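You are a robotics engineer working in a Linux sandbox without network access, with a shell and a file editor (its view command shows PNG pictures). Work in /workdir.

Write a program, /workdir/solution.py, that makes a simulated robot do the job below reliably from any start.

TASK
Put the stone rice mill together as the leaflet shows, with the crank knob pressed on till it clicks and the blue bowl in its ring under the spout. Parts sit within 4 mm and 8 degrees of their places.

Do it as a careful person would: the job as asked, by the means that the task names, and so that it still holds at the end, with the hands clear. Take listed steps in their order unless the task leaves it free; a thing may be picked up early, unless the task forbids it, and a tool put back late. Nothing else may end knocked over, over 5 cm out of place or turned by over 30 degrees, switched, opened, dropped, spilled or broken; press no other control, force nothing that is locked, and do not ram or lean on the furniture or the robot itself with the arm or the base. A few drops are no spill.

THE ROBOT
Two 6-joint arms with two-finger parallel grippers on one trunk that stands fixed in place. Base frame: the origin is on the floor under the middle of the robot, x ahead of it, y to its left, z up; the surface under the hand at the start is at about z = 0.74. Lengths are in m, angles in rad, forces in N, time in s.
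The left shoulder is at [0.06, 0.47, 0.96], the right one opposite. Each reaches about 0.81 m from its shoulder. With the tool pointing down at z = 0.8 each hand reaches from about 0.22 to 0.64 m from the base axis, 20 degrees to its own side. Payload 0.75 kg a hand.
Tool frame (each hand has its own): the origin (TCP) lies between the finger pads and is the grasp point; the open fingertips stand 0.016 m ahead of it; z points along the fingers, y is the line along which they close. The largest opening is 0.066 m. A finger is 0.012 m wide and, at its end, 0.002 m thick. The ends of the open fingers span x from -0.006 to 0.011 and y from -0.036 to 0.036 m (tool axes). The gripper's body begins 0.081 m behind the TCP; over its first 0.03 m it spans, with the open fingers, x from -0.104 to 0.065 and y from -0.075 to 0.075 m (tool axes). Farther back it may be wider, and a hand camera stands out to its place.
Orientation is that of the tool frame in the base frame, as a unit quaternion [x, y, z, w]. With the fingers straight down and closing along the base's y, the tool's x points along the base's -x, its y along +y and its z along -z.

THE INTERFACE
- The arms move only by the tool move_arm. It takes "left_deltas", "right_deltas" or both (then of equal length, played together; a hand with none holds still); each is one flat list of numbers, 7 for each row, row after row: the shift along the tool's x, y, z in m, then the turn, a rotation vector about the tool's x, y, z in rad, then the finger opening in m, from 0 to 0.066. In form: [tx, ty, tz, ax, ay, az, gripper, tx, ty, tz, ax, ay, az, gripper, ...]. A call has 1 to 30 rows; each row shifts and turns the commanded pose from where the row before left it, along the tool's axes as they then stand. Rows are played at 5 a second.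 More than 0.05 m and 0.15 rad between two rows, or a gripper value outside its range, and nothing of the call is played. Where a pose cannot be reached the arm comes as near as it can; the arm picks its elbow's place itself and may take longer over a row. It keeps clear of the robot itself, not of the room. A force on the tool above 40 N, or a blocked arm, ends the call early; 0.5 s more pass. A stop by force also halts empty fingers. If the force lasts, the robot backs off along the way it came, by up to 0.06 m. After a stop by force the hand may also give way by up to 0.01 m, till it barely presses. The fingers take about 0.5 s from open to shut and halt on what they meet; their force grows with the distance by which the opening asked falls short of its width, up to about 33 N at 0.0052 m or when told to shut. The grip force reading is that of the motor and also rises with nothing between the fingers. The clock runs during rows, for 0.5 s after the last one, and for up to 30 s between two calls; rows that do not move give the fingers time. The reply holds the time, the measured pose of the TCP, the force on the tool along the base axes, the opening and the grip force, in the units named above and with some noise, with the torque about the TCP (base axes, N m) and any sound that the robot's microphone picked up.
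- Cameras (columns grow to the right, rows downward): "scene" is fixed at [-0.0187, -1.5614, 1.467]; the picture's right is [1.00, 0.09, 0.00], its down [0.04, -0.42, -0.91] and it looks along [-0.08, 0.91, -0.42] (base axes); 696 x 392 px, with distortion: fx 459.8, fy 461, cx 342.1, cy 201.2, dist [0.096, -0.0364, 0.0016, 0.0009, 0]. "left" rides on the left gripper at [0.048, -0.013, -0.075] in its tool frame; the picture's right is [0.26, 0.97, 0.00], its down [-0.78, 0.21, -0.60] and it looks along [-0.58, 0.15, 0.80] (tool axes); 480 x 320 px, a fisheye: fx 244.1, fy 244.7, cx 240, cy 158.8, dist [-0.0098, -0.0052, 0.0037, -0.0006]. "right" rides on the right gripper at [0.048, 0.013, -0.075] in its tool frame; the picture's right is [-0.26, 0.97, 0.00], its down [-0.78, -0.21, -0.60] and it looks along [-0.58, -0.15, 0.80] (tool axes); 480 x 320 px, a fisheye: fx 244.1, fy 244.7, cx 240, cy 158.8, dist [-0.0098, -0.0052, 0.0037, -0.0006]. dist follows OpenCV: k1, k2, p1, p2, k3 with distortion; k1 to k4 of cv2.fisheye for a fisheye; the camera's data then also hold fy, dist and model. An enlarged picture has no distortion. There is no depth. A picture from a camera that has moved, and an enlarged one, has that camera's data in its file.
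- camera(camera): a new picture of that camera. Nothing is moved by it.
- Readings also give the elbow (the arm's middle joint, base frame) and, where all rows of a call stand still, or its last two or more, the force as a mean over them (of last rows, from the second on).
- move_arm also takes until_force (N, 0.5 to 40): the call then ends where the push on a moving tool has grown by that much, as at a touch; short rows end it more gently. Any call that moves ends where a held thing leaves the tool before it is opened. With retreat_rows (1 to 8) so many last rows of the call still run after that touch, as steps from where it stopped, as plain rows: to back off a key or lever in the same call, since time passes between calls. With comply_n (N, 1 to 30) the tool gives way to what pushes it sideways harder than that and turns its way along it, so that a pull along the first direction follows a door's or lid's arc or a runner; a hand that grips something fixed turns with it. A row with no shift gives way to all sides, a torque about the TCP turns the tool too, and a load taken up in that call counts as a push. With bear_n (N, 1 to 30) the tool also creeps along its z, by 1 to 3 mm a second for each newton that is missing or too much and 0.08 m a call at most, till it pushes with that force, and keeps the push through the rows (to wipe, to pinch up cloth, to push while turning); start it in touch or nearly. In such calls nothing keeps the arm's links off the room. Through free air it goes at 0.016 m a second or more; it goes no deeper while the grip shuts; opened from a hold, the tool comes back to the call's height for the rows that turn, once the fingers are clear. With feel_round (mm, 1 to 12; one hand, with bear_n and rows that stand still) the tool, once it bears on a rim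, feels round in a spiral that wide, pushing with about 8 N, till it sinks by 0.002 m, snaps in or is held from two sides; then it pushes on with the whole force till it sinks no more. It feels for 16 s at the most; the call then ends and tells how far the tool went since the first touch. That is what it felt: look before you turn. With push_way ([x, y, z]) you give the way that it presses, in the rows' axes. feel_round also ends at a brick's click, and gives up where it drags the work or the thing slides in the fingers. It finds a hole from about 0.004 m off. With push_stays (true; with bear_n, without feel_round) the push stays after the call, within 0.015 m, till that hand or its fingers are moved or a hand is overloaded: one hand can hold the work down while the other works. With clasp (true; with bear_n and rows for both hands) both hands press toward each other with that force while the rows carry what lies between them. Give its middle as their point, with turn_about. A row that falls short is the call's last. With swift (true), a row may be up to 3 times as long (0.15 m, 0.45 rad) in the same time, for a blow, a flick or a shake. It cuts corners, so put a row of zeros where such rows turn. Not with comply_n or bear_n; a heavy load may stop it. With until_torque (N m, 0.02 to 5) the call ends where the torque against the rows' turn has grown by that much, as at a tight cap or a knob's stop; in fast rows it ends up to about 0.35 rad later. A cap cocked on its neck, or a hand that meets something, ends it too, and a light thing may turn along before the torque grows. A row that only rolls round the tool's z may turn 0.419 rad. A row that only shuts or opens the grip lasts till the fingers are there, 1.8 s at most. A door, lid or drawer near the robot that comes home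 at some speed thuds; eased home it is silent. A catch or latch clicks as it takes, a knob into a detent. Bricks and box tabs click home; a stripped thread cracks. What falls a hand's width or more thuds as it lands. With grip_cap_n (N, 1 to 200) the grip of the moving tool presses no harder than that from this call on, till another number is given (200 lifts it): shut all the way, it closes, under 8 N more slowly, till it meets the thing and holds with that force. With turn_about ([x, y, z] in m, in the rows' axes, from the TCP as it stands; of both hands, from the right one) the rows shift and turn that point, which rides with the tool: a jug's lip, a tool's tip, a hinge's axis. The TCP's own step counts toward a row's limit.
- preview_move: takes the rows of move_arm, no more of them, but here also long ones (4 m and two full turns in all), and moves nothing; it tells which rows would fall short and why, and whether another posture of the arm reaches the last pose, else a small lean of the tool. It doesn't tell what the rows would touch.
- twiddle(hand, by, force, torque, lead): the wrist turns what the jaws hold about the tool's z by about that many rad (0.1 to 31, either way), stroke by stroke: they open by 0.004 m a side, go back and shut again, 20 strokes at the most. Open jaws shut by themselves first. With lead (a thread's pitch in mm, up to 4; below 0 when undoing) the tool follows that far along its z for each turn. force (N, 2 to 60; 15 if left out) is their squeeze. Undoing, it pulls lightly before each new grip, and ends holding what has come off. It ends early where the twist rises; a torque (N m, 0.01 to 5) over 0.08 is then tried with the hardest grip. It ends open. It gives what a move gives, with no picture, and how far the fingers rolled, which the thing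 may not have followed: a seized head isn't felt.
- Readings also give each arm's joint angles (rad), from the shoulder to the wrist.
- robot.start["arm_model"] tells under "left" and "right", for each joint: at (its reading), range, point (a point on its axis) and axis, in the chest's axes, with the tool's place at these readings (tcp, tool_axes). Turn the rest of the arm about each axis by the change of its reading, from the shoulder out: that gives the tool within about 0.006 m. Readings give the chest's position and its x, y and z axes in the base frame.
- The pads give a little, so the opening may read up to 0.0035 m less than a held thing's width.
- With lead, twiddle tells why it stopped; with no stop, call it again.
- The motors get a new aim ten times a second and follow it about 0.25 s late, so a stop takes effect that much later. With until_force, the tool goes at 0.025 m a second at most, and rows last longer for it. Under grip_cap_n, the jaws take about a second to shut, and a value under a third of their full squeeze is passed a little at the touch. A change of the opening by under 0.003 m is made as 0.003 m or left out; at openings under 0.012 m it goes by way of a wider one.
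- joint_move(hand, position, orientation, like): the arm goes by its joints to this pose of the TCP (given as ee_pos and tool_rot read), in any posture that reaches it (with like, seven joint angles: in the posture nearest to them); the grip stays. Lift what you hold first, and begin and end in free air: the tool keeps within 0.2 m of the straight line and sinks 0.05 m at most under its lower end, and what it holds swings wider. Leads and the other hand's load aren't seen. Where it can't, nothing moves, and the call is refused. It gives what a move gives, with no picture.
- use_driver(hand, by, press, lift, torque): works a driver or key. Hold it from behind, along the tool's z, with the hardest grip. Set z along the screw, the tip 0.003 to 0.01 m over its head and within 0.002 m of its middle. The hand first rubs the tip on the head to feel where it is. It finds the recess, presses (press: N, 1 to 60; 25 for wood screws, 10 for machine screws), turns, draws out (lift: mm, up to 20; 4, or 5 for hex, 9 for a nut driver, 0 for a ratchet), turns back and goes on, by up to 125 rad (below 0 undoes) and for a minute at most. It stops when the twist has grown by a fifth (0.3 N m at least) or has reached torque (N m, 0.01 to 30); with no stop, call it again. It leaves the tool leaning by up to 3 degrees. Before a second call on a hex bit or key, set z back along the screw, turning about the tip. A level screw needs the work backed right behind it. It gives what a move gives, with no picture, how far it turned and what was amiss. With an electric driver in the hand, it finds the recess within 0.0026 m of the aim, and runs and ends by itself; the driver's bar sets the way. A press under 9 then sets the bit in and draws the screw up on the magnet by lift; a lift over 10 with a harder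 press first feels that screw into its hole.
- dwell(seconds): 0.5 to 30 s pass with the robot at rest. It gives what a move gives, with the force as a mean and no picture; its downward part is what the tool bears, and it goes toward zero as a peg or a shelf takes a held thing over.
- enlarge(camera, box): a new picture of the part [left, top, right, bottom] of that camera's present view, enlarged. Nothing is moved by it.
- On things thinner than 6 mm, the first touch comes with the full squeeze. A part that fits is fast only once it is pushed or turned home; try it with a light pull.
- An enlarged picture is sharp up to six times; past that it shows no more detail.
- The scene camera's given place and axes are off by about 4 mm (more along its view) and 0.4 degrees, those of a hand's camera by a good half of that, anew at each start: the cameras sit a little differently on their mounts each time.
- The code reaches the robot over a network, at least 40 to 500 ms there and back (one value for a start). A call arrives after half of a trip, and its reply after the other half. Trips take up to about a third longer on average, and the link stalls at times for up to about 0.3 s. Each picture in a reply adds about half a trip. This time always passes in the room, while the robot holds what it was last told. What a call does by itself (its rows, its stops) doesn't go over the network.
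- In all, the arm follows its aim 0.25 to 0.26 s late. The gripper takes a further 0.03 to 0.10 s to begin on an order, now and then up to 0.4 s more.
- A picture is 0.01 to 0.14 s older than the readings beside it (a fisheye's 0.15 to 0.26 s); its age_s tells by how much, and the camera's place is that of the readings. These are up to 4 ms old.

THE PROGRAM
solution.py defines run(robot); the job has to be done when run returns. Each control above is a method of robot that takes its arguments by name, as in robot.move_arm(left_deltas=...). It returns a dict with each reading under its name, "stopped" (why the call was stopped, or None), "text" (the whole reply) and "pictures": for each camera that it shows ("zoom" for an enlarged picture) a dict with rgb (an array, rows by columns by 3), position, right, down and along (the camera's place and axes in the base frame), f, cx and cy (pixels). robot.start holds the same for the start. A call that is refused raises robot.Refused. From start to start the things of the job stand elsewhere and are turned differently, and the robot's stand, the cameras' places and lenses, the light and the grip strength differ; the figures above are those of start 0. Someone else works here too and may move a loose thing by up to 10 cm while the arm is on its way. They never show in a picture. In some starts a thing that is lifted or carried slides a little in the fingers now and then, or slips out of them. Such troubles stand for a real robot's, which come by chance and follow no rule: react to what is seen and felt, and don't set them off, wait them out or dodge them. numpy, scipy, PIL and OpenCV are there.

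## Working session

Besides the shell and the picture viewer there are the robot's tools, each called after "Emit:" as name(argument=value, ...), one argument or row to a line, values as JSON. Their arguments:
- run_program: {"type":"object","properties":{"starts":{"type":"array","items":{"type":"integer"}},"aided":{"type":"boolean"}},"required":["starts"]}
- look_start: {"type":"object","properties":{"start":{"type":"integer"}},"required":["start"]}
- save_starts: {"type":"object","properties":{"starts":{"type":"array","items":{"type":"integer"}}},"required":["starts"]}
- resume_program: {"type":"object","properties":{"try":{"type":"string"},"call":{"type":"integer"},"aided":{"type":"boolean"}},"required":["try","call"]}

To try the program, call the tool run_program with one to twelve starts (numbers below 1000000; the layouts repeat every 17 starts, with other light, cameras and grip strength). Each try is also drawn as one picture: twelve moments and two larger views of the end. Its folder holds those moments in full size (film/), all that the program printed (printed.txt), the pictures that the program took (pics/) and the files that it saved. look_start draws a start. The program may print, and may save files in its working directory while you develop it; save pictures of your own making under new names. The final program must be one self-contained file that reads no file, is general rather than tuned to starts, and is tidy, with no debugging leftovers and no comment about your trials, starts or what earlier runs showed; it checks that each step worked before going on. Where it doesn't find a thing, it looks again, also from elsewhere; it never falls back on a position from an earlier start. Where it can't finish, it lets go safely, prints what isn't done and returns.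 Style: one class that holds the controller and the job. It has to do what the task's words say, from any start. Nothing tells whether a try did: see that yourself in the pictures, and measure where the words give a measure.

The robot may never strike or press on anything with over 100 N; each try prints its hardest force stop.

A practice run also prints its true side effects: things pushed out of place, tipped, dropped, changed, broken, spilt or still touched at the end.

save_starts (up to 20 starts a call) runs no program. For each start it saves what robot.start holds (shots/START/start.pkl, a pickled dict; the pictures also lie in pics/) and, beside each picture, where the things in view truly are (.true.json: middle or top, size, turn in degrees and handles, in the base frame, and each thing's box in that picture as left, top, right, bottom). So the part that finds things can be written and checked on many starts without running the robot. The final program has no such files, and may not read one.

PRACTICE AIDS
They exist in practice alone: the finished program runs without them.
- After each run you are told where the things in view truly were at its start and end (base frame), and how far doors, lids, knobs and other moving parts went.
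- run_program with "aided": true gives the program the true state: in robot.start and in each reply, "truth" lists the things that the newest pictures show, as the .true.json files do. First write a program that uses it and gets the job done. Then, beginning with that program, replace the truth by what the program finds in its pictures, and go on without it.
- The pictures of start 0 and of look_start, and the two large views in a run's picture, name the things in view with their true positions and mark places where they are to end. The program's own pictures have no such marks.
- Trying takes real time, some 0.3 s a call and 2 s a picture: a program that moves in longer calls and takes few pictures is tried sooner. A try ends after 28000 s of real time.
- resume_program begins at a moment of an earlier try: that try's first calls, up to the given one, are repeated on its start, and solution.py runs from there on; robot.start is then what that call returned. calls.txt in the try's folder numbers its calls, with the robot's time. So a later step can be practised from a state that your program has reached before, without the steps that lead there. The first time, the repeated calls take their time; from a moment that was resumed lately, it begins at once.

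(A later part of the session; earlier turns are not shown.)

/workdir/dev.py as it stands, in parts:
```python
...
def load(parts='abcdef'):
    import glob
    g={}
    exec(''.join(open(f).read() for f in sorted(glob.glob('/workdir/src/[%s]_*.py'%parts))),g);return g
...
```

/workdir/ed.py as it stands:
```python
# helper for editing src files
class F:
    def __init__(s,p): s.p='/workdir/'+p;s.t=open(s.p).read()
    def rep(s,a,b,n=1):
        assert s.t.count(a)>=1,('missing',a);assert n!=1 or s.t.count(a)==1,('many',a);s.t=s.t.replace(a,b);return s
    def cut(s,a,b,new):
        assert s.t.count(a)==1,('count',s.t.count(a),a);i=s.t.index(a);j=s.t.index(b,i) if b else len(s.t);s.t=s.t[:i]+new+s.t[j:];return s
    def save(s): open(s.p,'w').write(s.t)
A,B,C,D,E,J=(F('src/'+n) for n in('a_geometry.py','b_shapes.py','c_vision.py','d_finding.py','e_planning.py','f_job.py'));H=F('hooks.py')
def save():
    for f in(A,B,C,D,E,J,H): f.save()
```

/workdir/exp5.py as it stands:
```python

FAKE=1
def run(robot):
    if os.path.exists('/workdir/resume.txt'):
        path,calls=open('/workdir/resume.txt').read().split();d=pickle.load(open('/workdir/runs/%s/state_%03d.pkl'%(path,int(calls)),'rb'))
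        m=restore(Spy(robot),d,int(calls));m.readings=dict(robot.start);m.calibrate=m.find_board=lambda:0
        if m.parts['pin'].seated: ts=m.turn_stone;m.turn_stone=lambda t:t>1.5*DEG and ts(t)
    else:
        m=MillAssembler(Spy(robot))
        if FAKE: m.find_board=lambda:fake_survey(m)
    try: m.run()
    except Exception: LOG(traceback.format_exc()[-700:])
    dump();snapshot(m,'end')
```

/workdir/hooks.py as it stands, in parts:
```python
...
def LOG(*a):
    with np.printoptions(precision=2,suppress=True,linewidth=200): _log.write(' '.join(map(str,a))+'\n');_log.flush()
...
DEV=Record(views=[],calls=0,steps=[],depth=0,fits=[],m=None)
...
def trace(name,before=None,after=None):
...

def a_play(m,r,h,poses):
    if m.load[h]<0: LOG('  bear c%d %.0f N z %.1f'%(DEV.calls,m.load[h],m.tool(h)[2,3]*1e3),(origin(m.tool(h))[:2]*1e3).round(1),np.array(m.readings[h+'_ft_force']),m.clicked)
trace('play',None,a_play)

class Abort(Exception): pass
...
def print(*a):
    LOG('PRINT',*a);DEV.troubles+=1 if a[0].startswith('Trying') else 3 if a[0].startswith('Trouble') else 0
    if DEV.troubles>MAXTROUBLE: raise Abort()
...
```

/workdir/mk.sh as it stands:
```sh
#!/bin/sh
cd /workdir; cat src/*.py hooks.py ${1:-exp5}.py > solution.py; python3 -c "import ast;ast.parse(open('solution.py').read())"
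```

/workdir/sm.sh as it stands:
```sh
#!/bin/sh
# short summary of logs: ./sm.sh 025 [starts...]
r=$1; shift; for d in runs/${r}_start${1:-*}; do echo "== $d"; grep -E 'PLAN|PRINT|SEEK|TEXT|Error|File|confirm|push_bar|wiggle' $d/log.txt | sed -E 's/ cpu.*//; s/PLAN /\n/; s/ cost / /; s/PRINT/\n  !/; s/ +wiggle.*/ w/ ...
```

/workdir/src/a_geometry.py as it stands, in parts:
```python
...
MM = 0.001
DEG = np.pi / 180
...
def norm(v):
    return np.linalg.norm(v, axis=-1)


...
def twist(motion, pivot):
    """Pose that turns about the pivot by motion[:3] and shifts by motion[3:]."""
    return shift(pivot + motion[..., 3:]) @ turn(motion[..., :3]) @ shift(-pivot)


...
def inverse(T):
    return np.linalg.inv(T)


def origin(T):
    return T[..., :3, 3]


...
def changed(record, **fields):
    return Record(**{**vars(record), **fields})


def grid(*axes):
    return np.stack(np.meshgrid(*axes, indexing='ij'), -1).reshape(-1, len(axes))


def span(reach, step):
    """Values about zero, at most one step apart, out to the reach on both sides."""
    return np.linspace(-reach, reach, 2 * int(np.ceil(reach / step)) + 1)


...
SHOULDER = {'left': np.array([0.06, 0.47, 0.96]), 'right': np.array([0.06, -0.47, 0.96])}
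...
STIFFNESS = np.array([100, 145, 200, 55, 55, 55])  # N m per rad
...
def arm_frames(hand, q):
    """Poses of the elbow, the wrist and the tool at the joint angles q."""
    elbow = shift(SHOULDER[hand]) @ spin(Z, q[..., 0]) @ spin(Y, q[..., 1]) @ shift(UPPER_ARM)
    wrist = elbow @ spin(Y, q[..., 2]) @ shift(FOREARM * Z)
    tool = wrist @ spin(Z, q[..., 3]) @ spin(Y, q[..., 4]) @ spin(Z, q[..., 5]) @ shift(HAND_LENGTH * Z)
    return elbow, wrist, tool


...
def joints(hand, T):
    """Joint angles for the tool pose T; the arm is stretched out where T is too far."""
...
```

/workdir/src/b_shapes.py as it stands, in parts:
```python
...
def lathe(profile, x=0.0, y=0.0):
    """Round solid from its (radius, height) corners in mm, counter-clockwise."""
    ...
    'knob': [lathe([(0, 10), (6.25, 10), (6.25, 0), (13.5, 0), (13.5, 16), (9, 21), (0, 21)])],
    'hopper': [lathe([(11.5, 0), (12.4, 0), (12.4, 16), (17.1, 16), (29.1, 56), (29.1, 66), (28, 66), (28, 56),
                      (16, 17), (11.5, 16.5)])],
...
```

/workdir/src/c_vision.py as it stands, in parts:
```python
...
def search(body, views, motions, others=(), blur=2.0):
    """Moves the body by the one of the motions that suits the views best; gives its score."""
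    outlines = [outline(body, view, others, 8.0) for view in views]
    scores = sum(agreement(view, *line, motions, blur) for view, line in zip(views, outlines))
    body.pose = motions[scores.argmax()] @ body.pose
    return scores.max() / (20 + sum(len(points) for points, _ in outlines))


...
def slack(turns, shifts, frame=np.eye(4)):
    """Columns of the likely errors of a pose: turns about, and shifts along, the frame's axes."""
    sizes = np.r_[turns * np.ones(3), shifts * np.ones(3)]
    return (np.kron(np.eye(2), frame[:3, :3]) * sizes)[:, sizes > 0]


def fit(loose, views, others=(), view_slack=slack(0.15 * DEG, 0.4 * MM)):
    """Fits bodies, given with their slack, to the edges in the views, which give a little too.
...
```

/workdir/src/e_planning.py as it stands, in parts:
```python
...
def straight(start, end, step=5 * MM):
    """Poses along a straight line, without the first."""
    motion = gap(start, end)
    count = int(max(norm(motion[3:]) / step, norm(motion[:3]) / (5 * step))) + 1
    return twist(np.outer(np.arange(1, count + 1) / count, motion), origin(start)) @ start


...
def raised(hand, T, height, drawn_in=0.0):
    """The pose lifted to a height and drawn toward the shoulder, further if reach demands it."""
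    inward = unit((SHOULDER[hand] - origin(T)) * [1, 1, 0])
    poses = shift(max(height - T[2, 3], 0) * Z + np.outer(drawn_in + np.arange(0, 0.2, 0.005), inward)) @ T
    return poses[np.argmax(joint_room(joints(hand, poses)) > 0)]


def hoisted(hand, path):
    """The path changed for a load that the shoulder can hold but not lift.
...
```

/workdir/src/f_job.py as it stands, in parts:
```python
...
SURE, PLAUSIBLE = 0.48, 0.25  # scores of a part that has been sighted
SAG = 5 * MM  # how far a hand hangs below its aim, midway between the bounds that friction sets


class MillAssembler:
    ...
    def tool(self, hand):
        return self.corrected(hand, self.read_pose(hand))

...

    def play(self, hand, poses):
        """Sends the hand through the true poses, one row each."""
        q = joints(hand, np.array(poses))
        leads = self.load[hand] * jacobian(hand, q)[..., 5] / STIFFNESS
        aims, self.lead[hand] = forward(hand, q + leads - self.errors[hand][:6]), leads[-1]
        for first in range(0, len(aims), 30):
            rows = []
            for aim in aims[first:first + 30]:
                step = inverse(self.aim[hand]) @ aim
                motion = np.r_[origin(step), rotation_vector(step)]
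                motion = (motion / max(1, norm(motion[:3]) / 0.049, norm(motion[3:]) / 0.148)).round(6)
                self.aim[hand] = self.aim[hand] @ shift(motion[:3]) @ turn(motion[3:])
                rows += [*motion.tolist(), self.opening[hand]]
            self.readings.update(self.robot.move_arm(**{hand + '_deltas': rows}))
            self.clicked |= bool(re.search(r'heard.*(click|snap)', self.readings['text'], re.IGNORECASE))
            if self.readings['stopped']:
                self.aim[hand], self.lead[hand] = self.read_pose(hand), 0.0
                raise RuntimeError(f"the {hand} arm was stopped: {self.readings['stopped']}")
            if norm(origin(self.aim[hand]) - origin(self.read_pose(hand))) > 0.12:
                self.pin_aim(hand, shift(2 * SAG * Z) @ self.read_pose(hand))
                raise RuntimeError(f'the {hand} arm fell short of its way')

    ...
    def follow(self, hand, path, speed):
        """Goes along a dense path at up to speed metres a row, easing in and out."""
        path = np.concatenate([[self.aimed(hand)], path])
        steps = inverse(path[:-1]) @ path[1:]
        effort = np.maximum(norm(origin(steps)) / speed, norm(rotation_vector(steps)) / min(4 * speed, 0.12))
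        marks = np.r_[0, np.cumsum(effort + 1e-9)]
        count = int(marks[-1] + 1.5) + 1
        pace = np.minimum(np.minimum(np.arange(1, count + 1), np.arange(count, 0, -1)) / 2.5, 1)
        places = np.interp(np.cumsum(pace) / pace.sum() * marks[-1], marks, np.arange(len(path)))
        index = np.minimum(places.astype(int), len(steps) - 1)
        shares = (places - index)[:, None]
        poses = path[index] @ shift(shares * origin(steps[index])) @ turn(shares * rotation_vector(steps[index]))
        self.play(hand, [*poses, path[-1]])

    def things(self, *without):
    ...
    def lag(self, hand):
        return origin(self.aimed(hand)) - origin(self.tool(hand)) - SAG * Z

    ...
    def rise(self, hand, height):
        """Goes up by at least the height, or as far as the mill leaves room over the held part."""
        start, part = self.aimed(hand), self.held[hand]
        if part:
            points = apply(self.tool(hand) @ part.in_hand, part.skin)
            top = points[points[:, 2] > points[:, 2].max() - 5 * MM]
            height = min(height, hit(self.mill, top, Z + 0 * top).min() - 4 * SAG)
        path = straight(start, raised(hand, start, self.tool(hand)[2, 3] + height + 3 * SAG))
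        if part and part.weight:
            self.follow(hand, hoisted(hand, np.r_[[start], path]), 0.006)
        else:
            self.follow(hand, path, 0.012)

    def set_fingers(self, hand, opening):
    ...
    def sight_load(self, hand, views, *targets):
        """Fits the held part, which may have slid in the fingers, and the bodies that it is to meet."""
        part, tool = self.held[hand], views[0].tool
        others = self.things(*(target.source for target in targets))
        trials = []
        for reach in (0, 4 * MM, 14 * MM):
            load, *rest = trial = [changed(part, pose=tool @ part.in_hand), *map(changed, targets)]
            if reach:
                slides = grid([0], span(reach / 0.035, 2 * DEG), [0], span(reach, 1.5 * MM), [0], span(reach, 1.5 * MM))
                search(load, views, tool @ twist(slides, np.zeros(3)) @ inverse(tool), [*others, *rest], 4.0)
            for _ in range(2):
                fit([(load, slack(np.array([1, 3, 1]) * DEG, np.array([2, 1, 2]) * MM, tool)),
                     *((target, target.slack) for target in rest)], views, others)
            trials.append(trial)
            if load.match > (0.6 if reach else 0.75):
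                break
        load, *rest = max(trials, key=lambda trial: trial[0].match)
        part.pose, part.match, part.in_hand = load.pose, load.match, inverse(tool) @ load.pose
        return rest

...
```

Emit:
run_program(
  starts=[0,3,8,9,11],
)

```text
start 0: the program ran to its end; ended at 122 s after 54 calls; force stops 0; side effects: none; picture: runs/033_start0/film.png
truly, at the start (base frame, m): mill base middle [0.482, -0.097, 0.808], turned -89.0 degrees; pivot peg middle [0.476, -0.524, 0.748], turned -7.0 degrees; bronze bush middle [0.401, -0.327, 0.761], turned -45.0 degrees; top stone middle [0.43, 0.173, 0.782], turned 87.0 degrees; crank pin middle [0.274, -0.318, 0.797], turned 160.0 degrees; crank grip middle [0.323, 0.091, 0.779], turned -126.0 degrees; rice hopper middle [0.516, -0.376, 0.785], turned 49.0 degrees; small blue bowl middle [0.304, -0.102, 0.773], turned -178.0 degrees; crank knob middle [0.311, 0.319, 0.762], turned 133.0 degrees; mill board middle [0.441, -0.071, 0.753], turned -89.0 degrees
truly, at the end (base frame, m): mill base middle [0.482, -0.097, 0.808], turned -89.0 degrees; pivot peg middle [0.476, -0.524, 0.748], turned -7.0 degrees; bronze bush middle [0.401, -0.327, 0.761], turned -45.0 degrees; top stone middle [0.43, 0.173, 0.782], turned 87.0 degrees; crank pin middle [0.274, -0.318, 0.797], turned 160.0 degrees; crank grip middle [0.323, 0.091, 0.779], turned -126.0 degrees; rice hopper middle [0.516, -0.376, 0.785], turned 49.0 degrees; small blue bowl middle [0.304, -0.102, 0.773], turned -178.0 degrees; crank knob middle [0.311, 0.319, 0.762], turned 133.0 degrees; purple puto pack middle [0.446, -0.785, 0.762], turned 3.0 degrees
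truly, parts that move: door lever turns from 0 (shut) to 40 (open) degrees: -0 at the start, -0 to -0 on the way, -0 at the end; door turns from 0 (shut) to 100 (open) degrees: 0 at the start, 0 to 0 on the way, 0 at the end

start 3: the program ran to its end; ended at 125 s after 54 calls; force stops 0; side effects: none; picture: runs/033_start3/film.png
truly, at the start (base frame, m): mill base middle [0.534, -0.09, 0.808], turned -92.0 degrees; pivot peg middle [0.491, -0.275, 0.775], turned -26.0 degrees; bronze bush middle [0.401, -0.402, 0.761], turned -110.0 degrees; top stone middle [0.499, 0.164, 0.782], turned -11.0 degrees; crank pin middle [0.429, -0.295, 0.797], turned -77.0 degrees; crank grip middle [0.351, 0.154, 0.779], turned 26.0 degrees; rice hopper middle [0.578, -0.344, 0.785], turned -124.0 degrees; small blue bowl middle [0.342, -0.172, 0.773], turned -121.0 degrees; crank knob middle [0.332, 0.227, 0.762], turned -29.0 degrees; mill board middle [0.495, -0.061, 0.753], turned -92.0 degrees
truly, at the end (base frame, m): mill base middle [0.534, -0.09, 0.808], turned -92.0 degrees; pivot peg middle [0.491, -0.275, 0.775], turned -26.0 degrees; bronze bush middle [0.401, -0.402, 0.761], turned -110.0 degrees; top stone middle [0.499, 0.164, 0.782], turned -11.0 degrees; crank pin middle [0.429, -0.295, 0.797], turned -77.0 degrees; crank grip middle [0.351, 0.154, 0.779], turned 26.0 degrees; rice hopper middle [0.578, -0.344, 0.785], turned -124.0 degrees; small blue bowl middle [0.342, -0.172, 0.773], turned -121.0 degrees; crank knob middle [0.332, 0.227, 0.762], turned -29.0 degrees; purple puto pack middle [0.496, -0.785, 0.762], turned 3.0 degrees

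start 8: the program ran to its end; ended at 114 s after 54 calls; force stops 0; side effects: none; picture: runs/033_start8/film.png
truly, at the start (base frame, m): mill base middle [0.541, -0.149, 0.808], turned -90.0 degrees; pivot peg middle [0.544, -0.527, 0.775], turned -76.0 degrees; bronze bush middle [0.511, -0.342, 0.761], turned 60.0 degrees; top stone middle [0.503, 0.164, 0.782], turned 101.0 degrees; crank pin middle [0.331, -0.367, 0.797], turned 113.0 degrees; crank grip middle [0.354, -0.029, 0.779], turned -155.0 degrees; rice hopper middle [0.645, -0.484, 0.785], turned 20.0 degrees; small blue bowl middle [0.326, -0.27, 0.773], turned 89.0 degrees; crank knob middle [0.35, 0.22, 0.762], turned -59.0 degrees; mill board middle [0.501, -0.122, 0.753], turned -90.0 degrees
truly, at the end (base frame, m): mill base middle [0.541, -0.149, 0.808], turned -90.0 degrees; pivot peg middle [0.544, -0.527, 0.775], turned -76.0 degrees; bronze bush middle [0.511, -0.342, 0.761], turned 60.0 degrees; top stone middle [0.503, 0.164, 0.782], turned 101.0 degrees; crank pin middle [0.331, -0.367, 0.797], turned 113.0 degrees; crank grip middle [0.354, -0.029, 0.779], turned -155.0 degrees; rice hopper middle [0.645, -0.484, 0.785], turned 20.0 degrees; small blue bowl middle [0.326, -0.27, 0.773], turned 89.0 degrees; crank knob middle [0.35, 0.22, 0.762], turned -59.0 degrees; purple puto pack middle [0.496, -0.835, 0.762], turned 3.0 degrees

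start 9: the program ran to its end; ended at 122 s after 54 calls; force stops 0; side effects: none; picture: runs/033_start9/film.png
truly, at the start (base frame, m): mill base middle [0.559, 0.139, 0.808], turned -3.0 degrees; pivot peg middle [0.39, -0.274, 0.748], turned -1.0 degrees; bronze bush middle [0.399, -0.123, 0.761], turned 27.0 degrees; top stone middle [0.543, 0.427, 0.782], turned 165.0 degrees; crank pin middle [0.586, -0.233, 0.797], turned -7.0 degrees; crank grip middle [0.398, 0.361, 0.779], turned 179.0 degrees; rice hopper middle [0.633, -0.141, 0.785], turned -35.0 degrees; small blue bowl middle [0.315, -0.118, 0.773], turned 2.0 degrees; crank knob middle [0.316, 0.256, 0.762], turned -169.0 degrees; mill board middle [0.484, 0.181, 0.753], turned -89.0 degrees
truly, at the end (base frame, m): mill base middle [0.559, 0.139, 0.808], turned -3.0 degrees; pivot peg middle [0.39, -0.274, 0.748], turned -1.0 degrees; bronze bush middle [0.399, -0.123, 0.761], turned 27.0 degrees; top stone middle [0.543, 0.427, 0.782], turned 165.0 degrees; crank grip middle [0.398, 0.361, 0.779], turned 179.0 degrees; rice hopper middle [0.633, -0.141, 0.785], turned -35.0 degrees; small blue bowl middle [0.315, -0.118, 0.773], turned 2.0 degrees; crank knob middle [0.316, 0.256, 0.762], turned -169.0 degrees; purple puto pack middle [0.496, -0.535, 0.762], turned 3.0 degrees

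start 11: the program ran to its end; ended at 119 s after 54 calls; force stops 0; side effects: none; picture: runs/033_start11/film.png
truly, at the start (base frame, m): mill base middle [0.492, -0.187, 0.808], turned -88.0 degrees; pivot peg middle [0.244, -0.352, 0.748], turned -76.0 degrees; bronze bush middle [0.493, -0.471, 0.761], turned 15.0 degrees; top stone middle [0.483, 0.109, 0.782], turned -70.0 degrees; crank pin middle [0.395, -0.49, 0.797], turned -46.0 degrees; crank grip middle [0.318, 0.107, 0.779], turned 85.0 degrees; rice hopper middle [0.658, -0.275, 0.773], turned -97.0 degrees; small blue bowl middle [0.475, -0.569, 0.773], turned -4.0 degrees; crank knob middle [0.286, 0.24, 0.762], turned 22.0 degrees; mill board middle [0.452, -0.16, 0.753], turned -88.0 degrees
truly, at the end (base frame, m): mill base middle [0.492, -0.187, 0.808], turned -88.0 degrees; pivot peg middle [0.244, -0.352, 0.748], turned -76.0 degrees; bronze bush middle [0.493, -0.471, 0.761], turned 15.0 degrees; top stone middle [0.483, 0.109, 0.782], turned -70.0 degrees; crank pin middle [0.395, -0.49, 0.797], turned -46.0 degrees; crank grip middle [0.318, 0.107, 0.779], turned 85.0 degrees; rice hopper middle [0.658, -0.275, 0.773], turned -97.0 degrees; small blue bowl middle [0.475, -0.569, 0.773], turned -4.0 degrees; crank knob middle [0.286, 0.24, 0.762], turned 22.0 degrees; purple puto pack middle [0.446, -0.885, 0.762], turned 3.0 degrees
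truly, parts that move: door turns from 0 (shut) to 100 (open) degrees: 0 at the start, 0 to 0 on the way, 0 at the end
```

```bash
cd /workdir && python3 - <<'EOF'
import pickle,glob,numpy as np
np.set_printoptions(precision=0,suppress=True,linewidth=150)
for f in sorted(glob.glob('runs/033_*/lag.pkl')):
    L=pickle.load(open(f,'rb'))
    for h in('left','right'):
        A=np.array([l[4]*1e3 for l in L if l[0]==h]).reshape(-1,4,6)
        print(f[9:16],h[0],'sh up',A[:,0,1],'dn',A[:,1,1],'| el up',A[:,2,2],'dn',A[:,3,2],'| wr',A[:,0,4])
EOF
```

```text
start0/ l sh up [24. 36. 35. 42. 16.] dn [-3.  2.  4.  4.  1.] | el up [26. 33. 27. 36. 18.] dn [ 9. 11. 15. 35. 11.] | wr [-3.  3. -5.  1. -3.]
start0/ r sh up [22. 32. 45. 49. 19.] dn [11.  9.  8. 13.  7.] | el up [16. 10.  6. -1. 13.] dn [ 2.  1. -5. -3. -1.] | wr [-3.  1. 13. 14.  2.]
start11 l sh up [22. 27. 36. 33. 19.] dn [ 2.  4.  5. -0.  3.] | el up [27. 28. 38. 48. 22.] dn [11. 11.  8. 32. 10.] | wr [ -7.  -8.  -5. -13.  -2.]
start11 r sh up [26. 35. 40. 51. 22.] dn [ 9. 12. 11. 13.  6.] | el up [10.  9.  5.  0. 13.] dn [-3. -5.  5.  9. -5.] | wr [-1.  7.  6. 14.  2.]
start3/ l sh up [25. 36. 35. 47. 17.] dn [ 9. 10.  7. 14.  9.] | el up [22. 20. 14. 25. 17.] dn [ 9. 13. 12. 20.  5.] | wr [-5. -0. -1.  7.  1.]
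start3/ r sh up [28. 33. 41. 51. 22.] dn [ 5.  8.  8. 10.  3.] | el up [-2.  8. -9. -5. 10.] dn [ -5.  -5.  -2. -19.   1.] | wr [ 3.  7.  9. 17.  4.]
start8/ l sh up [25. 37. 40. 42. 24.] dn [9. 4. 7. 9. 7.] | el up [24. 28. 16. 26. 17.] dn [11.  6. 13. 18.  1.] | wr [-2.  2. -2. -5.  5.]
start8/ r sh up [29. 34. 45. 45. 21.] dn [ 3.  7.  4. 10. -1.] | el up [21. 20. 13.  5. 16.] dn [10.  4.  8. 19.  5.] | wr [ 3.  3. 11.  8.  9.]
start9/ l sh up [23. 30. 38. 41. 20.] dn [6. 6. 0. 9. 2.] | el up [15. 12. 14. 13. 20.] dn [-2.  3.  6. 11.  2.] | wr [ 1. -1.  8.  7.  7.]
start9/ r sh up [18. 28. 30. 48. 16.] dn [-6. -0. -4. -1. -3.] | el up [22. 24. 20. 20. 16.] dn [ 8. 13. 11. 26. -0.] | wr [-1.  1. -2. 17.  7.]
```

```bash
cd /workdir && export OMP_NUM_THREADS=1 && cat > e1.py <<'EOF'
from ed import *
B.cut("    'hopper': [lathe(","    'bowl'","""    'hopper': [lathe([(11.4, 0), (12.6, 0), (12.6, 16), (17.1, 16), (29, 55.5), (29, 66), (28, 66), (28, 55.5), (11.4, 16)])],
""")
J.rep("SAG = 5 * MM  # how far a hand hangs below its aim, midway between the bounds that friction sets\n",
"SAG = 5 * MM  # how far a hand hangs below its aim\nSHOULDER_DRAG = 0.06  # how much more a rising shoulder trails its aim, in rad for each metre of reach\n")
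J.rep('''    def play(self, hand, poses):
        """Sends the hand through the true poses, one row each."""''','''    def play(self, hand, poses, boost=0.0):
        """Sends the hand through the true poses, one row each; the boost raises the shoulder's aim."""''')
J.rep("""/ STIFFNESS
        aims,""","""/ STIFFNESS
        leads[:, 1] -= boost
        aims,""")
J.rep("        self.play(hand, [*poses, path[-1]])\n","""        q = joints(hand, np.r_[path[:1], poses])
        rising = (np.diff(q[:, 1]) < 0) * (not self.load[hand])
        boost = rising * SHOULDER_DRAG * norm((origin(arm_frames(hand, q[1:])[1]) - SHOULDER[hand])[:, :2])
        self.play(hand, [*poses, path[-1]], (np.r_[0, boost] + np.r_[boost, boost[-1]]) / 2)
""")
J.rep("""        path = straight(start, raised(hand, start, self.tool(hand)[2, 3] + height + 3 * SAG))
        if part and part.weight:
            self.follow(hand, hoisted(hand, np.r_[[start], path]), 0.006)
        else:
            self.follow(hand, path, 0.012)
""","""        heavy = part and part.weight
        path = straight(start, raised(hand, start, self.tool(hand)[2, 3] + height + (3 if heavy else 2) * SAG))
        self.follow(hand, hoisted(hand, np.r_[[start], path]) if heavy else path, 0.006 if heavy else 0.012)
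""")
J.cut("        for reach in (0, 4 * MM, 14 * MM):","        part.pose, part.match, part.in_hand","""        for reach, swivel in ((0, 0), (4 * MM, 6 * DEG), (14 * MM, 22 * DEG), (4 * MM, 64 * DEG)):
            load, *rest = trial = [changed(part, pose=tool @ part.in_hand), *map(changed, targets)]
            if reach:
                slides = grid([0], span(swivel, 2 * DEG), [0], span(reach, 1.5 * MM), [0], span(reach, 1.5 * MM))
                search(load, views, tool @ twist(slides, np.zeros(3)) @ inverse(tool), [*others, *rest], 4.0)
            for _ in range(2):
                fit([(load, slack(np.array([1, 3, 1]) * DEG, np.array([2, 1, 2]) * MM, tool)),
                     *((target, target.slack) for target in rest)], views, others)
            trials.append((load.match - 0.02 * len(trials), trial))
            if load.match > (0.7 if reach else 0.75):
                break
        load, *rest = max(trials, key=lambda scored: scored[0])[1]
""")
H.rep("def a_play(m,r,h,poses):","def a_play(m,r,h,poses,*a):")
H.rep("trace('play',None,a_play)","trace('play',None,a_play)\ntrace('rise',lambda m,h,z:DEV.__setattr__('z0',m.tool(h)[2,3]),lambda m,r,h,z:LOG('    rose %.0f of %.0f'%((m.tool(h)[2,3]-DEV.z0)*1e3,z*1e3)))")
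save()
EOF
python3 e1.py; sed -i 's/^FAKE=1/FAKE=0/' exp5.py; ./mk.sh
```

```text
(no output)
```

Emit:
run_program(
  starts=[1,4,5,7,11,14],
)

```text
start 1: the program ran to its end; ended at 749 s after 651 calls; force stops 0; side effects: none; picture: runs/034_start1/film.png
truly, at the start (base frame, m): mill base middle [0.487, -0.098, 0.808], turned -91.0 degrees; pivot peg middle [0.289, -0.532, 0.748], turned -174.0 degrees; bronze bush middle [0.455, -0.376, 0.761], turned -82.0 degrees; top stone middle [0.498, 0.247, 0.782], turned 74.0 degrees; crank pin middle [0.268, -0.451, 0.797], turned 9.0 degrees; crank grip middle [0.38, 0.11, 0.779], turned 147.0 degrees; rice hopper middle [0.605, -0.324, 0.785], turned 81.0 degrees; small blue bowl middle [0.309, -0.052, 0.773], turned -179.0 degrees; crank knob middle [0.358, 0.279, 0.762], turned -154.0 degrees; mill board middle [0.448, -0.07, 0.753], turned -91.0 degrees
truly, at the end (base frame, m): mill base middle [0.488, -0.099, 0.808], turned -91.0 degrees; pivot peg middle [0.49, -0.041, 0.863], turned -103.0 degrees; bronze bush middle [0.49, -0.041, 0.873], turned -45.0 degrees; top stone middle [0.492, -0.023, 0.894], turned 88.0 degrees; crank pin middle [0.494, 0.042, 0.949], turned -33.0 degrees; crank grip middle [0.494, 0.041, 0.956], turned -169.0 degrees; rice hopper middle [0.453, -0.04, 0.921], turned 109.0 degrees; small blue bowl middle [0.486, -0.21, 0.785], turned 180.0 degrees; crank knob middle [0.494, 0.042, 0.996], turned 74.0 degrees

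start 4: the program ran to its end; ended at 902 s after 795 calls; force stops 0; side effects: none; picture: runs/034_start4/film.png
truly, at the start (base frame, m): mill base middle [0.492, 0.074, 0.808], turned -91.0 degrees; pivot peg middle [0.366, -0.223, 0.775], turned 30.0 degrees; bronze bush middle [0.299, -0.254, 0.761], turned 115.0 degrees; top stone middle [0.546, 0.342, 0.782], turned -83.0 degrees; crank pin middle [0.376, -0.279, 0.797], turned 21.0 degrees; crank grip middle [0.322, 0.176, 0.779], turned 125.0 degrees; rice hopper middle [0.659, -0.24, 0.761], turned 86.0 degrees; small blue bowl middle [0.323, -0.001, 0.773], turned 96.0 degrees; crank knob middle [0.303, 0.113, 0.762], turned -76.0 degrees; mill board middle [0.452, 0.103, 0.753], turned -91.0 degrees
truly, at the end (base frame, m): mill base middle [0.492, 0.074, 0.808], turned -91.0 degrees; pivot peg middle [0.493, 0.132, 0.863], turned 57.0 degrees; bronze bush middle [0.493, 0.131, 0.873], turned 158.0 degrees; top stone middle [0.494, 0.149, 0.894], turned 90.0 degrees; crank pin middle [0.494, 0.215, 0.949], turned 80.0 degrees; crank grip middle [0.493, 0.214, 0.956], turned 140.0 degrees; rice hopper middle [0.456, 0.132, 0.921], turned 65.0 degrees; small blue bowl middle [0.49, -0.037, 0.785], turned 90.0 degrees; crank knob middle [0.494, 0.215, 0.996], turned -47.0 degrees; purple puto pack middle [0.446, -0.585, 0.762], turned 3.0 degrees

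start 5: the program ran to its end; ended at 1456 s after 967 calls; force stops 0; side effects: none; picture: runs/034_start5/film.png
truly, at the start (base frame, m): mill base middle [0.54, -0.031, 0.808], turned -89.0 degrees; pivot peg middle [0.374, -0.383, 0.775], turned 169.0 degrees; bronze bush middle [0.444, -0.448, 0.753], turned 0.0 degrees; top stone middle [0.587, 0.281, 0.782], turned -32.0 degrees; crank pin middle [0.429, -0.24, 0.797], turned 19.0 degrees; crank grip middle [0.355, 0.255, 0.779], turned 15.0 degrees; rice hopper middle [0.56, -0.368, 0.785], turned 117.0 degrees; small blue bowl middle [0.339, -0.065, 0.773], turned 115.0 degrees; crank knob middle [0.327, 0.128, 0.762], turned -54.0 degrees; mill board middle [0.5, -0.004, 0.753], turned -89.0 degrees
truly, at the end (base frame, m): mill base middle [0.541, -0.03, 0.808], turned -89.0 degrees; pivot peg middle [0.541, 0.027, 0.863], turned -55.0 degrees; bronze bush middle [0.542, 0.027, 0.873], turned -137.0 degrees; top stone middle [0.543, 0.044, 0.894], turned 90.0 degrees; crank pin middle [0.543, 0.11, 0.949], turned 62.0 degrees; crank grip middle [0.544, 0.109, 0.956], turned 119.0 degrees; rice hopper middle [0.505, 0.027, 0.921], turned -107.0 degrees; small blue bowl middle [0.543, -0.141, 0.785], turned 102.0 degrees; crank knob middle [0.543, 0.11, 0.996], turned 79.0 degrees

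start 7: the program ran to its end; ended at 1101 s after 837 calls; force stops 0; side effects: none; picture: runs/034_start7/film.png
truly, at the start (base frame, m): mill base middle [0.586, 0.006, 0.808], turned -93.0 degrees; pivot peg middle [0.389, -0.24, 0.775], turned -138.0 degrees; bronze bush middle [0.588, -0.386, 0.761], turned -54.0 degrees; top stone middle [0.638, 0.265, 0.782], turned 167.0 degrees; crank pin middle [0.422, -0.387, 0.785], turned 12.0 degrees; crank grip middle [0.46, 0.185, 0.779], turned 20.0 degrees; rice hopper middle [0.663, -0.26, 0.785], turned -167.0 degrees; small blue bowl middle [0.393, -0.101, 0.773], turned 146.0 degrees; crank knob middle [0.472, 0.358, 0.762], turned -93.0 degrees; mill board middle [0.548, 0.036, 0.753], turned -93.0 degrees
truly, at the end (base frame, m): mill base middle [0.587, 0.006, 0.808], turned -93.0 degrees; pivot peg middle [0.591, 0.063, 0.863], turned -127.0 degrees; top stone middle [0.593, 0.08, 0.894], turned 86.0 degrees; crank pin middle [0.598, 0.146, 0.949], turned 116.0 degrees; crank grip middle [0.598, 0.145, 0.956], turned 109.0 degrees; rice hopper middle [0.554, 0.065, 0.921], turned -124.0 degrees; small blue bowl middle [0.581, -0.106, 0.785], turned 95.0 degrees; crank knob middle [0.598, 0.146, 0.996], turned 17.0 degrees

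start 11: the program ran to its end; ended at 1414 s after 1024 calls; force stops 0; side effects: none; picture: runs/034_start11/film.png
truly, at the start (base frame, m): mill base middle [0.492, -0.187, 0.808], turned -88.0 degrees; pivot peg middle [0.244, -0.352, 0.748], turned -76.0 degrees; bronze bush middle [0.493, -0.471, 0.761], turned 15.0 degrees; top stone middle [0.483, 0.109, 0.782], turned -70.0 degrees; crank pin middle [0.395, -0.49, 0.797], turned -46.0 degrees; crank grip middle [0.318, 0.107, 0.779], turned 85.0 degrees; rice hopper middle [0.658, -0.275, 0.773], turned -97.0 degrees; small blue bowl middle [0.475, -0.569, 0.773], turned -4.0 degrees; crank knob middle [0.286, 0.24, 0.762], turned 22.0 degrees; mill board middle [0.452, -0.16, 0.753], turned -88.0 degrees
truly, at the end (base frame, m): mill base middle [0.493, -0.186, 0.808], turned -88.0 degrees; pivot peg middle [0.491, -0.129, 0.863], turned 103.0 degrees; bronze bush middle [0.491, -0.13, 0.873], turned 46.0 degrees; top stone middle [0.49, -0.112, 0.894], turned 91.0 degrees; crank pin middle [0.489, -0.046, 0.949], turned -120.0 degrees; crank grip middle [0.489, -0.046, 0.956], turned 72.0 degrees; rice hopper middle [0.453, -0.13, 0.921], turned -66.0 degrees; small blue bowl middle [0.497, -0.299, 0.785], turned 45.0 degrees; crank knob middle [0.489, -0.046, 0.996], turned 110.0 degrees; mill board middle [0.452, -0.16, 0.753], turned -88.0 degrees

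start 14: the program ran to its end; ended at 1067 s after 820 calls; force stops 0; side effects: none; picture: runs/034_start14/film.png
truly, at the start (base frame, m): mill base middle [0.591, 0.001, 0.808], turned -90.0 degrees; pivot peg middle [0.395, -0.364, 0.775], turned -23.0 degrees; bronze bush middle [0.391, -0.126, 0.761], turned 107.0 degrees; top stone middle [0.612, 0.316, 0.782], turned -75.0 degrees; crank pin middle [0.568, -0.23, 0.797], turned 180.0 degrees; crank grip middle [0.488, 0.213, 0.779], turned 42.0 degrees; rice hopper middle [0.729, -0.29, 0.785], turned -84.0 degrees; small blue bowl middle [0.393, -0.022, 0.773], turned 131.0 degrees; crank knob middle [0.46, 0.341, 0.762], turned 100.0 degrees; mill board middle [0.551, 0.028, 0.753], turned -90.0 degrees
truly, at the end (base frame, m): mill base middle [0.591, 0.0, 0.808], turned -90.0 degrees; pivot peg middle [0.592, 0.058, 0.863], turned 56.0 degrees; bronze bush middle [0.593, 0.058, 0.873], turned 113.0 degrees; top stone middle [0.593, 0.075, 0.894], turned 90.0 degrees; crank grip middle [0.593, 0.14, 0.956], turned 133.0 degrees; rice hopper middle [0.555, 0.058, 0.921], turned -71.0 degrees; small blue bowl middle [0.591, -0.112, 0.785], turned 90.0 degrees
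```

```bash
cd /workdir; ./sm.sh 034 | cut -c1-200 | head -120
```

```text
== runs/034_start1
peg right 5.3 40^ seat t=120 SEEK peg [ 0.29 -0.53 0.75]
peg right 5.7 35^ seat t=138 ok#26 0.88/113 0.73 [ 0.3 0.4 -0.2] True
bush right 2.8 15 seat t=210 w w ok#36 0.87/234 0.84 [-0.1 0. -0. ] True
stone left 3.3 35 seat t=278 ok#45 0.81/314 0.81 [ 0.4 -1.7 0.2] True push c288 -40.2
pin right 3.4 40 seat t=404 ok#59 0.83/183 0.78 [-0.8 -0.4 -1.6] True
grip left 2.3 30 seat t=467 w w ok#68 0.87/172 0.90 [-0.2 -0.7 -0.4] True
knob left 3.3 30 seat t=545 heard: snap ok#76 0.86/214 0.88 [ 1.1 -0.7 -2. ] True
hopper right 1.8 20 seat t=612 ok#84 0.87/340 0.78 [-0.2 -0.3 0.1] True
bowl right 1.5 16 seat t=672 ok#92 0.84/374 0.77 [ 0.5 0.4 -0. ] True
 ! The mill is put together.
== runs/034_start11
peg right 11.7 5^ [ 0.29 -0.35 0.76] t=171
peg right 5.5 35^ seat t=230 w ok#28 0.91/114 0.76 [ 0.6 -0.5 -0.4] True SEEK hopper [ 0.66 -0.28 0.77]
bush right 2.0 0 seat t=386 w ok#47 0.88/245 0.83 [ 0.5 0.4 -0. ] True SEEK hopper [ 0.66 -0.28 0.77]
stone left 4.1 5 [ 0.31 -0.02 0.75] t=541 SEEK hopper [ 0.66 -0.28 0.77]
stone right 2.1 0 seat t=699 ok#79 0.82/377 0.83 [-0.4 -0.1 0.1] True SEEK hopper [ 0.66 -0.28 0.77]
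pin right 2.0 25 seat t=867 ok#97 0.82/204 0.77 [-0.1 0.3 -1.6] True SEEK hopper [ 0.66 -0.28 0.77]
grip right 1.7 30 seat t=952 w w w ok#107 0.90/180 0.82 [ 0.3 0.2 -0.2] True SEEK hopper [ 0.66 -0.28 0.77]
knob left 4.6 45 seat t=1113 w w heard: snap ok#121 0.89/188 0.75 [-1.2 -0.5 -2.7] True SEEK hopper [ 0.66 -0.28 0.77]
hopper right 1.9 25 seat t=1266 ok#136 0.87/357 0.74 [-0.1 0.2 0.1] True
bowl right 1.4 12 seat t=1334 ok#144 0.87/364 0.73 [ 0.7 -0.4 0.1] True
 ! The mill is put together.
== runs/034_start14
peg right 5.8 30 [0.41 0.1 0.75] t=136
peg left 3.3 35 seat t=196 SEEK peg [0.41 0.1 0.78] w ok#26 0.88/118 0.74 [ 0.1 0. -0. ] True
bush left 4.4 35 seat t=311 ok#36 0.86/206 0.83 [ 0.2 -0. -0.1] True
stone left 6.4 5^ [0.59 0.29 0.75] t=386 SEEK hopper [ 0.73 -0.29 0.79]
stone left 4.1 35 seat t=467 ok#50 0.81/306 0.77 [ 0.8 0.2 -0. ] True push c408 -50.0 SEEK hopper [ 0.73 -0.29 0.79]
pin right 4.5 5 [ 0.41 -0.15 0.75] t=608 SEEK hopper [ 0.73 -0.29 0.79]
pin left 3.2 40 seat t=676 ok#68 0.86/177 0.80 [-0.7 0.1 -1.8] True
grip left 2.5 35 seat t=761 ok#75 0.88/190 0.79 [-0.9 -0.5 -2.8] True
knob left 3.4 30 seat t=840 heard: snap ok#82 0.84/182 0.53 [ 1.1 -0.4 -1.9] True
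hopper right 5.3 50 seat t=910 w w w ok#89 0.87/320 0.78 [-0.6 -0. 0.4] True
bowl right 1.5 16 seat t=987 ok#96 0.88/362 0.80 [-0.2 0.2 -0.2] True
 ! The mill is put together.
== runs/034_start4
peg right 3.6 0 [ 0.31 -0.1 0.75] t=121
peg left 2.3 20 seat t=170 ok#28 0.83/124 0.72 [-0.2 0.2 -0. ] True
bush right 4.8 0 [ 0.31 -0.1 0.75] t=234
bush left 2.8 20 seat t=280 ok#47 0.89/179 0.82 [ 0.3 -0.1 -0. ] True
stone left 2.2 5 seat t=341 ok#57 0.81/324 0.82 [ 1. -0.2 0.3] True
pin right 2.7 0 [ 0.31 -0.1 0.75] t=438
pin left 1.5 20 seat t=489 w ok#73 0.84/175 0.76 [-0.3 0.1 -1.9] True
grip left 1.3 10 seat t=561 ok#81 0.89/190 0.90 [-0.4 -0.5 -0.5] True
knob left 12.2 40^ [0.41 0.32 0.77] t=629
knob left 2.2 5 seat t=645 w heard: snap ok#91 0.81/197 0.82 [ 1.5 -0.3 -2.3] True
hopper right 10.2 38 [0.31 0.1 0.77] t=711
hopper left 3.4 43^ seat t=768 ok#101 0.87/344 0.79 [0. 0.1 0.4] True
bowl right 1.5 16 seat t=835 ok#107 0.83/339 0.75 [-0.6 0.9 -0.1] True
 ! The mill is put together.
== runs/034_start5
peg right 3.5 40 seat t=180 w w w w w ok#20 0.90/111 0.76 [-0.1 -0.1 -0. ] True
bush right 5.5 40 seat t=282 ok#31 0.85/268 0.64 [-0.1 1.2 0.8] True
stone left 5.0 10 [0.56 0.29 0.75] t=368 SEEK hopper [ 0.55 -0.37 0.79]
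stone left 3.0 30 seat t=531 ok#53 0.83/308 0.82 [ 1.3 -2. 0.2] True push c400 -45.0 SEEK hopper [ 0.55 -0.37 0.79]
pin right 2.9 15 [0.37 0.05 0.75] t=757
pin left 1.6 20 seat t=817 ok#80 0.88/202 0.81 [-0.1 0.1 -1.6] True SEEK hopper [ 0.55 -0.37 0.79]
grip left 2.2 30 seat t=972 w ok#96 0.90/172 0.81 [ 0.7 -0.8 -0.8] True SEEK hopper [ 0.56 -0.37 0.79]
knob left 3.1 25 seat t=1146 heard: snap ok#110 0.88/220 0.90 [ 1. 1.1 -1.2] True SEEK hopper [ 0.55 -0.37 0.79]
hopper right 3.1 35 seat t=1304 ok#124 0.89/339 0.84 [-0.1 -0.1 0.3] True
bowl right 1.4 13 seat t=1375 ok#131 0.88/369 0.79 [ 1.2 0.7 -0.6] True
 ! The mill is put together.
== runs/034_start7
peg right 4.5 10 [0.41 0.02 0.75] t=140
peg left 3.0 30 seat t=194 w w w w ok#26 0.88/117 0.76 [-0.6 0.2 -0. ] True
bush right 6.0 15 [0.41 0.02 0.75] t=292
bush left 3.5 30 seat t=348 w w w ok#42 0.87/216 0.80 [-0. -0. -0.3] True
stone left 4.0 30 seat t=437 ok#51 0.81/296 0.81 [1.9 0.5 0.1] True push c379 -45.1
pin right 3.5 15 [0.41 0.03 0.75] t=573
pin left 1.8 25 seat t=634 w w ok#68 0.90/175 0.79 [-0.3 -0.1 -1.9] True
grip left 2.4 35 seat t=719 w ok#75 0.88/173 0.78 [ 0.6 -0.7 -0.5] True
knob left 3.4 30 seat t=804 SEEK knob [0.47 0.36 0.76]
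knob left 3.4 30 seat t=824 heard: snap ok#86 0.86/214 0.73 [ 1. -0.2 -1.5] True
hopper right 4.5 25 [0.41 0.03 0.75] t=896
hopper left 2.4 30 seat t=952 ok#95 0.88/345 0.80 [-0.5 -0.6 0.5] True
bowl right 1.5 16 seat t=1015 ok#102 0.85/369 0.81 [ 0.6 0.6 -0.3] True
 ! The mill is put together.
```

```bash
cd /workdir; ls; wc -l src/*.py; cat mk.sh; cat sm.sh; ls runs | tail -12
```

```text
base_ctl.py
boards.pkl
dev.py
e1.py
ed.py
exp1.py
exp10.py
exp11.py
exp12.py
exp2.py
exp3.py
exp4.py
exp5.py
exp6.py
exp7.py
exp8.py
exp9.py
fv.py
geo.py
hooks.py
kin0.py
labels.pkl
log.txt
mk.sh
mont.py
pics
runs
shapefit.py
shots
show_truth.py
sm.sh
solution.py
src
src_c3
src_c5a
src_c6a
src_c7a
st.py
start0
state_248.pkl
steps.py
t1.py
t10.py
t11.py
t12.py
t13.py
t14.py
t15.py
t16.py
t17.py
t18.py
t19.py
t2.py
t20.py
t21.py
t22.py
t23.py
t24.py
t25.py
t26.py
t27.py
t28.py
t29.py
t3.py
t30.py
t31.py
t32.py
t33.py
t34.py
t35.py
t36.py
t37.py
t4.py
t5.py
t6.py
t7.py
t8.py
t9.py
top.py
truth_dev.py
vis0.py
  166 src/a_geometry.py
  229 src/b_shapes.py
  142 src/c_vision.py
  178 src/d_finding.py
  273 src/e_planning.py
  828 src/f_job.py
 1816 total
#!/bin/sh
cd /workdir; cat src/*.py hooks.py ${1:-exp5}.py > solution.py; python3 -c "import ast;ast.parse(open('solution.py').read())"
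#!/bin/sh
# short summary of logs: ./sm.sh 025 [starts...]
r=$1; shift; for d in runs/${r}_start${1:-*}; do echo "== $d"; grep -E 'PLAN|PRINT|SEEK|TEXT|Error|File|confirm|push_bar|wiggle' $d/log.txt | sed -E 's/ cpu.*//; s/PLAN /\n/; s/ cost / /; s/PRINT/\n  !/; s/ +wiggle.*/ w/; s/ +confirm#([0-9]+) [a-z]+/ ok#\1/; s/ +push_bar/ push/; s/ +TEXT/ /; s/\(the readings.*//; s/  +/ /g' | cut -c1-170 | tr -d '\r' | awk 'NF{ if ($0 ~ /^ [^!]/) printf "%s", $0; else printf "\n%s", $0} END{print ""}' | grep -v '^$'; done
032_start9
033_start0
033_start11
033_start3
033_start8
033_start9
034_start1
034_start11
034_start14
034_start4
034_start5
034_start7
```

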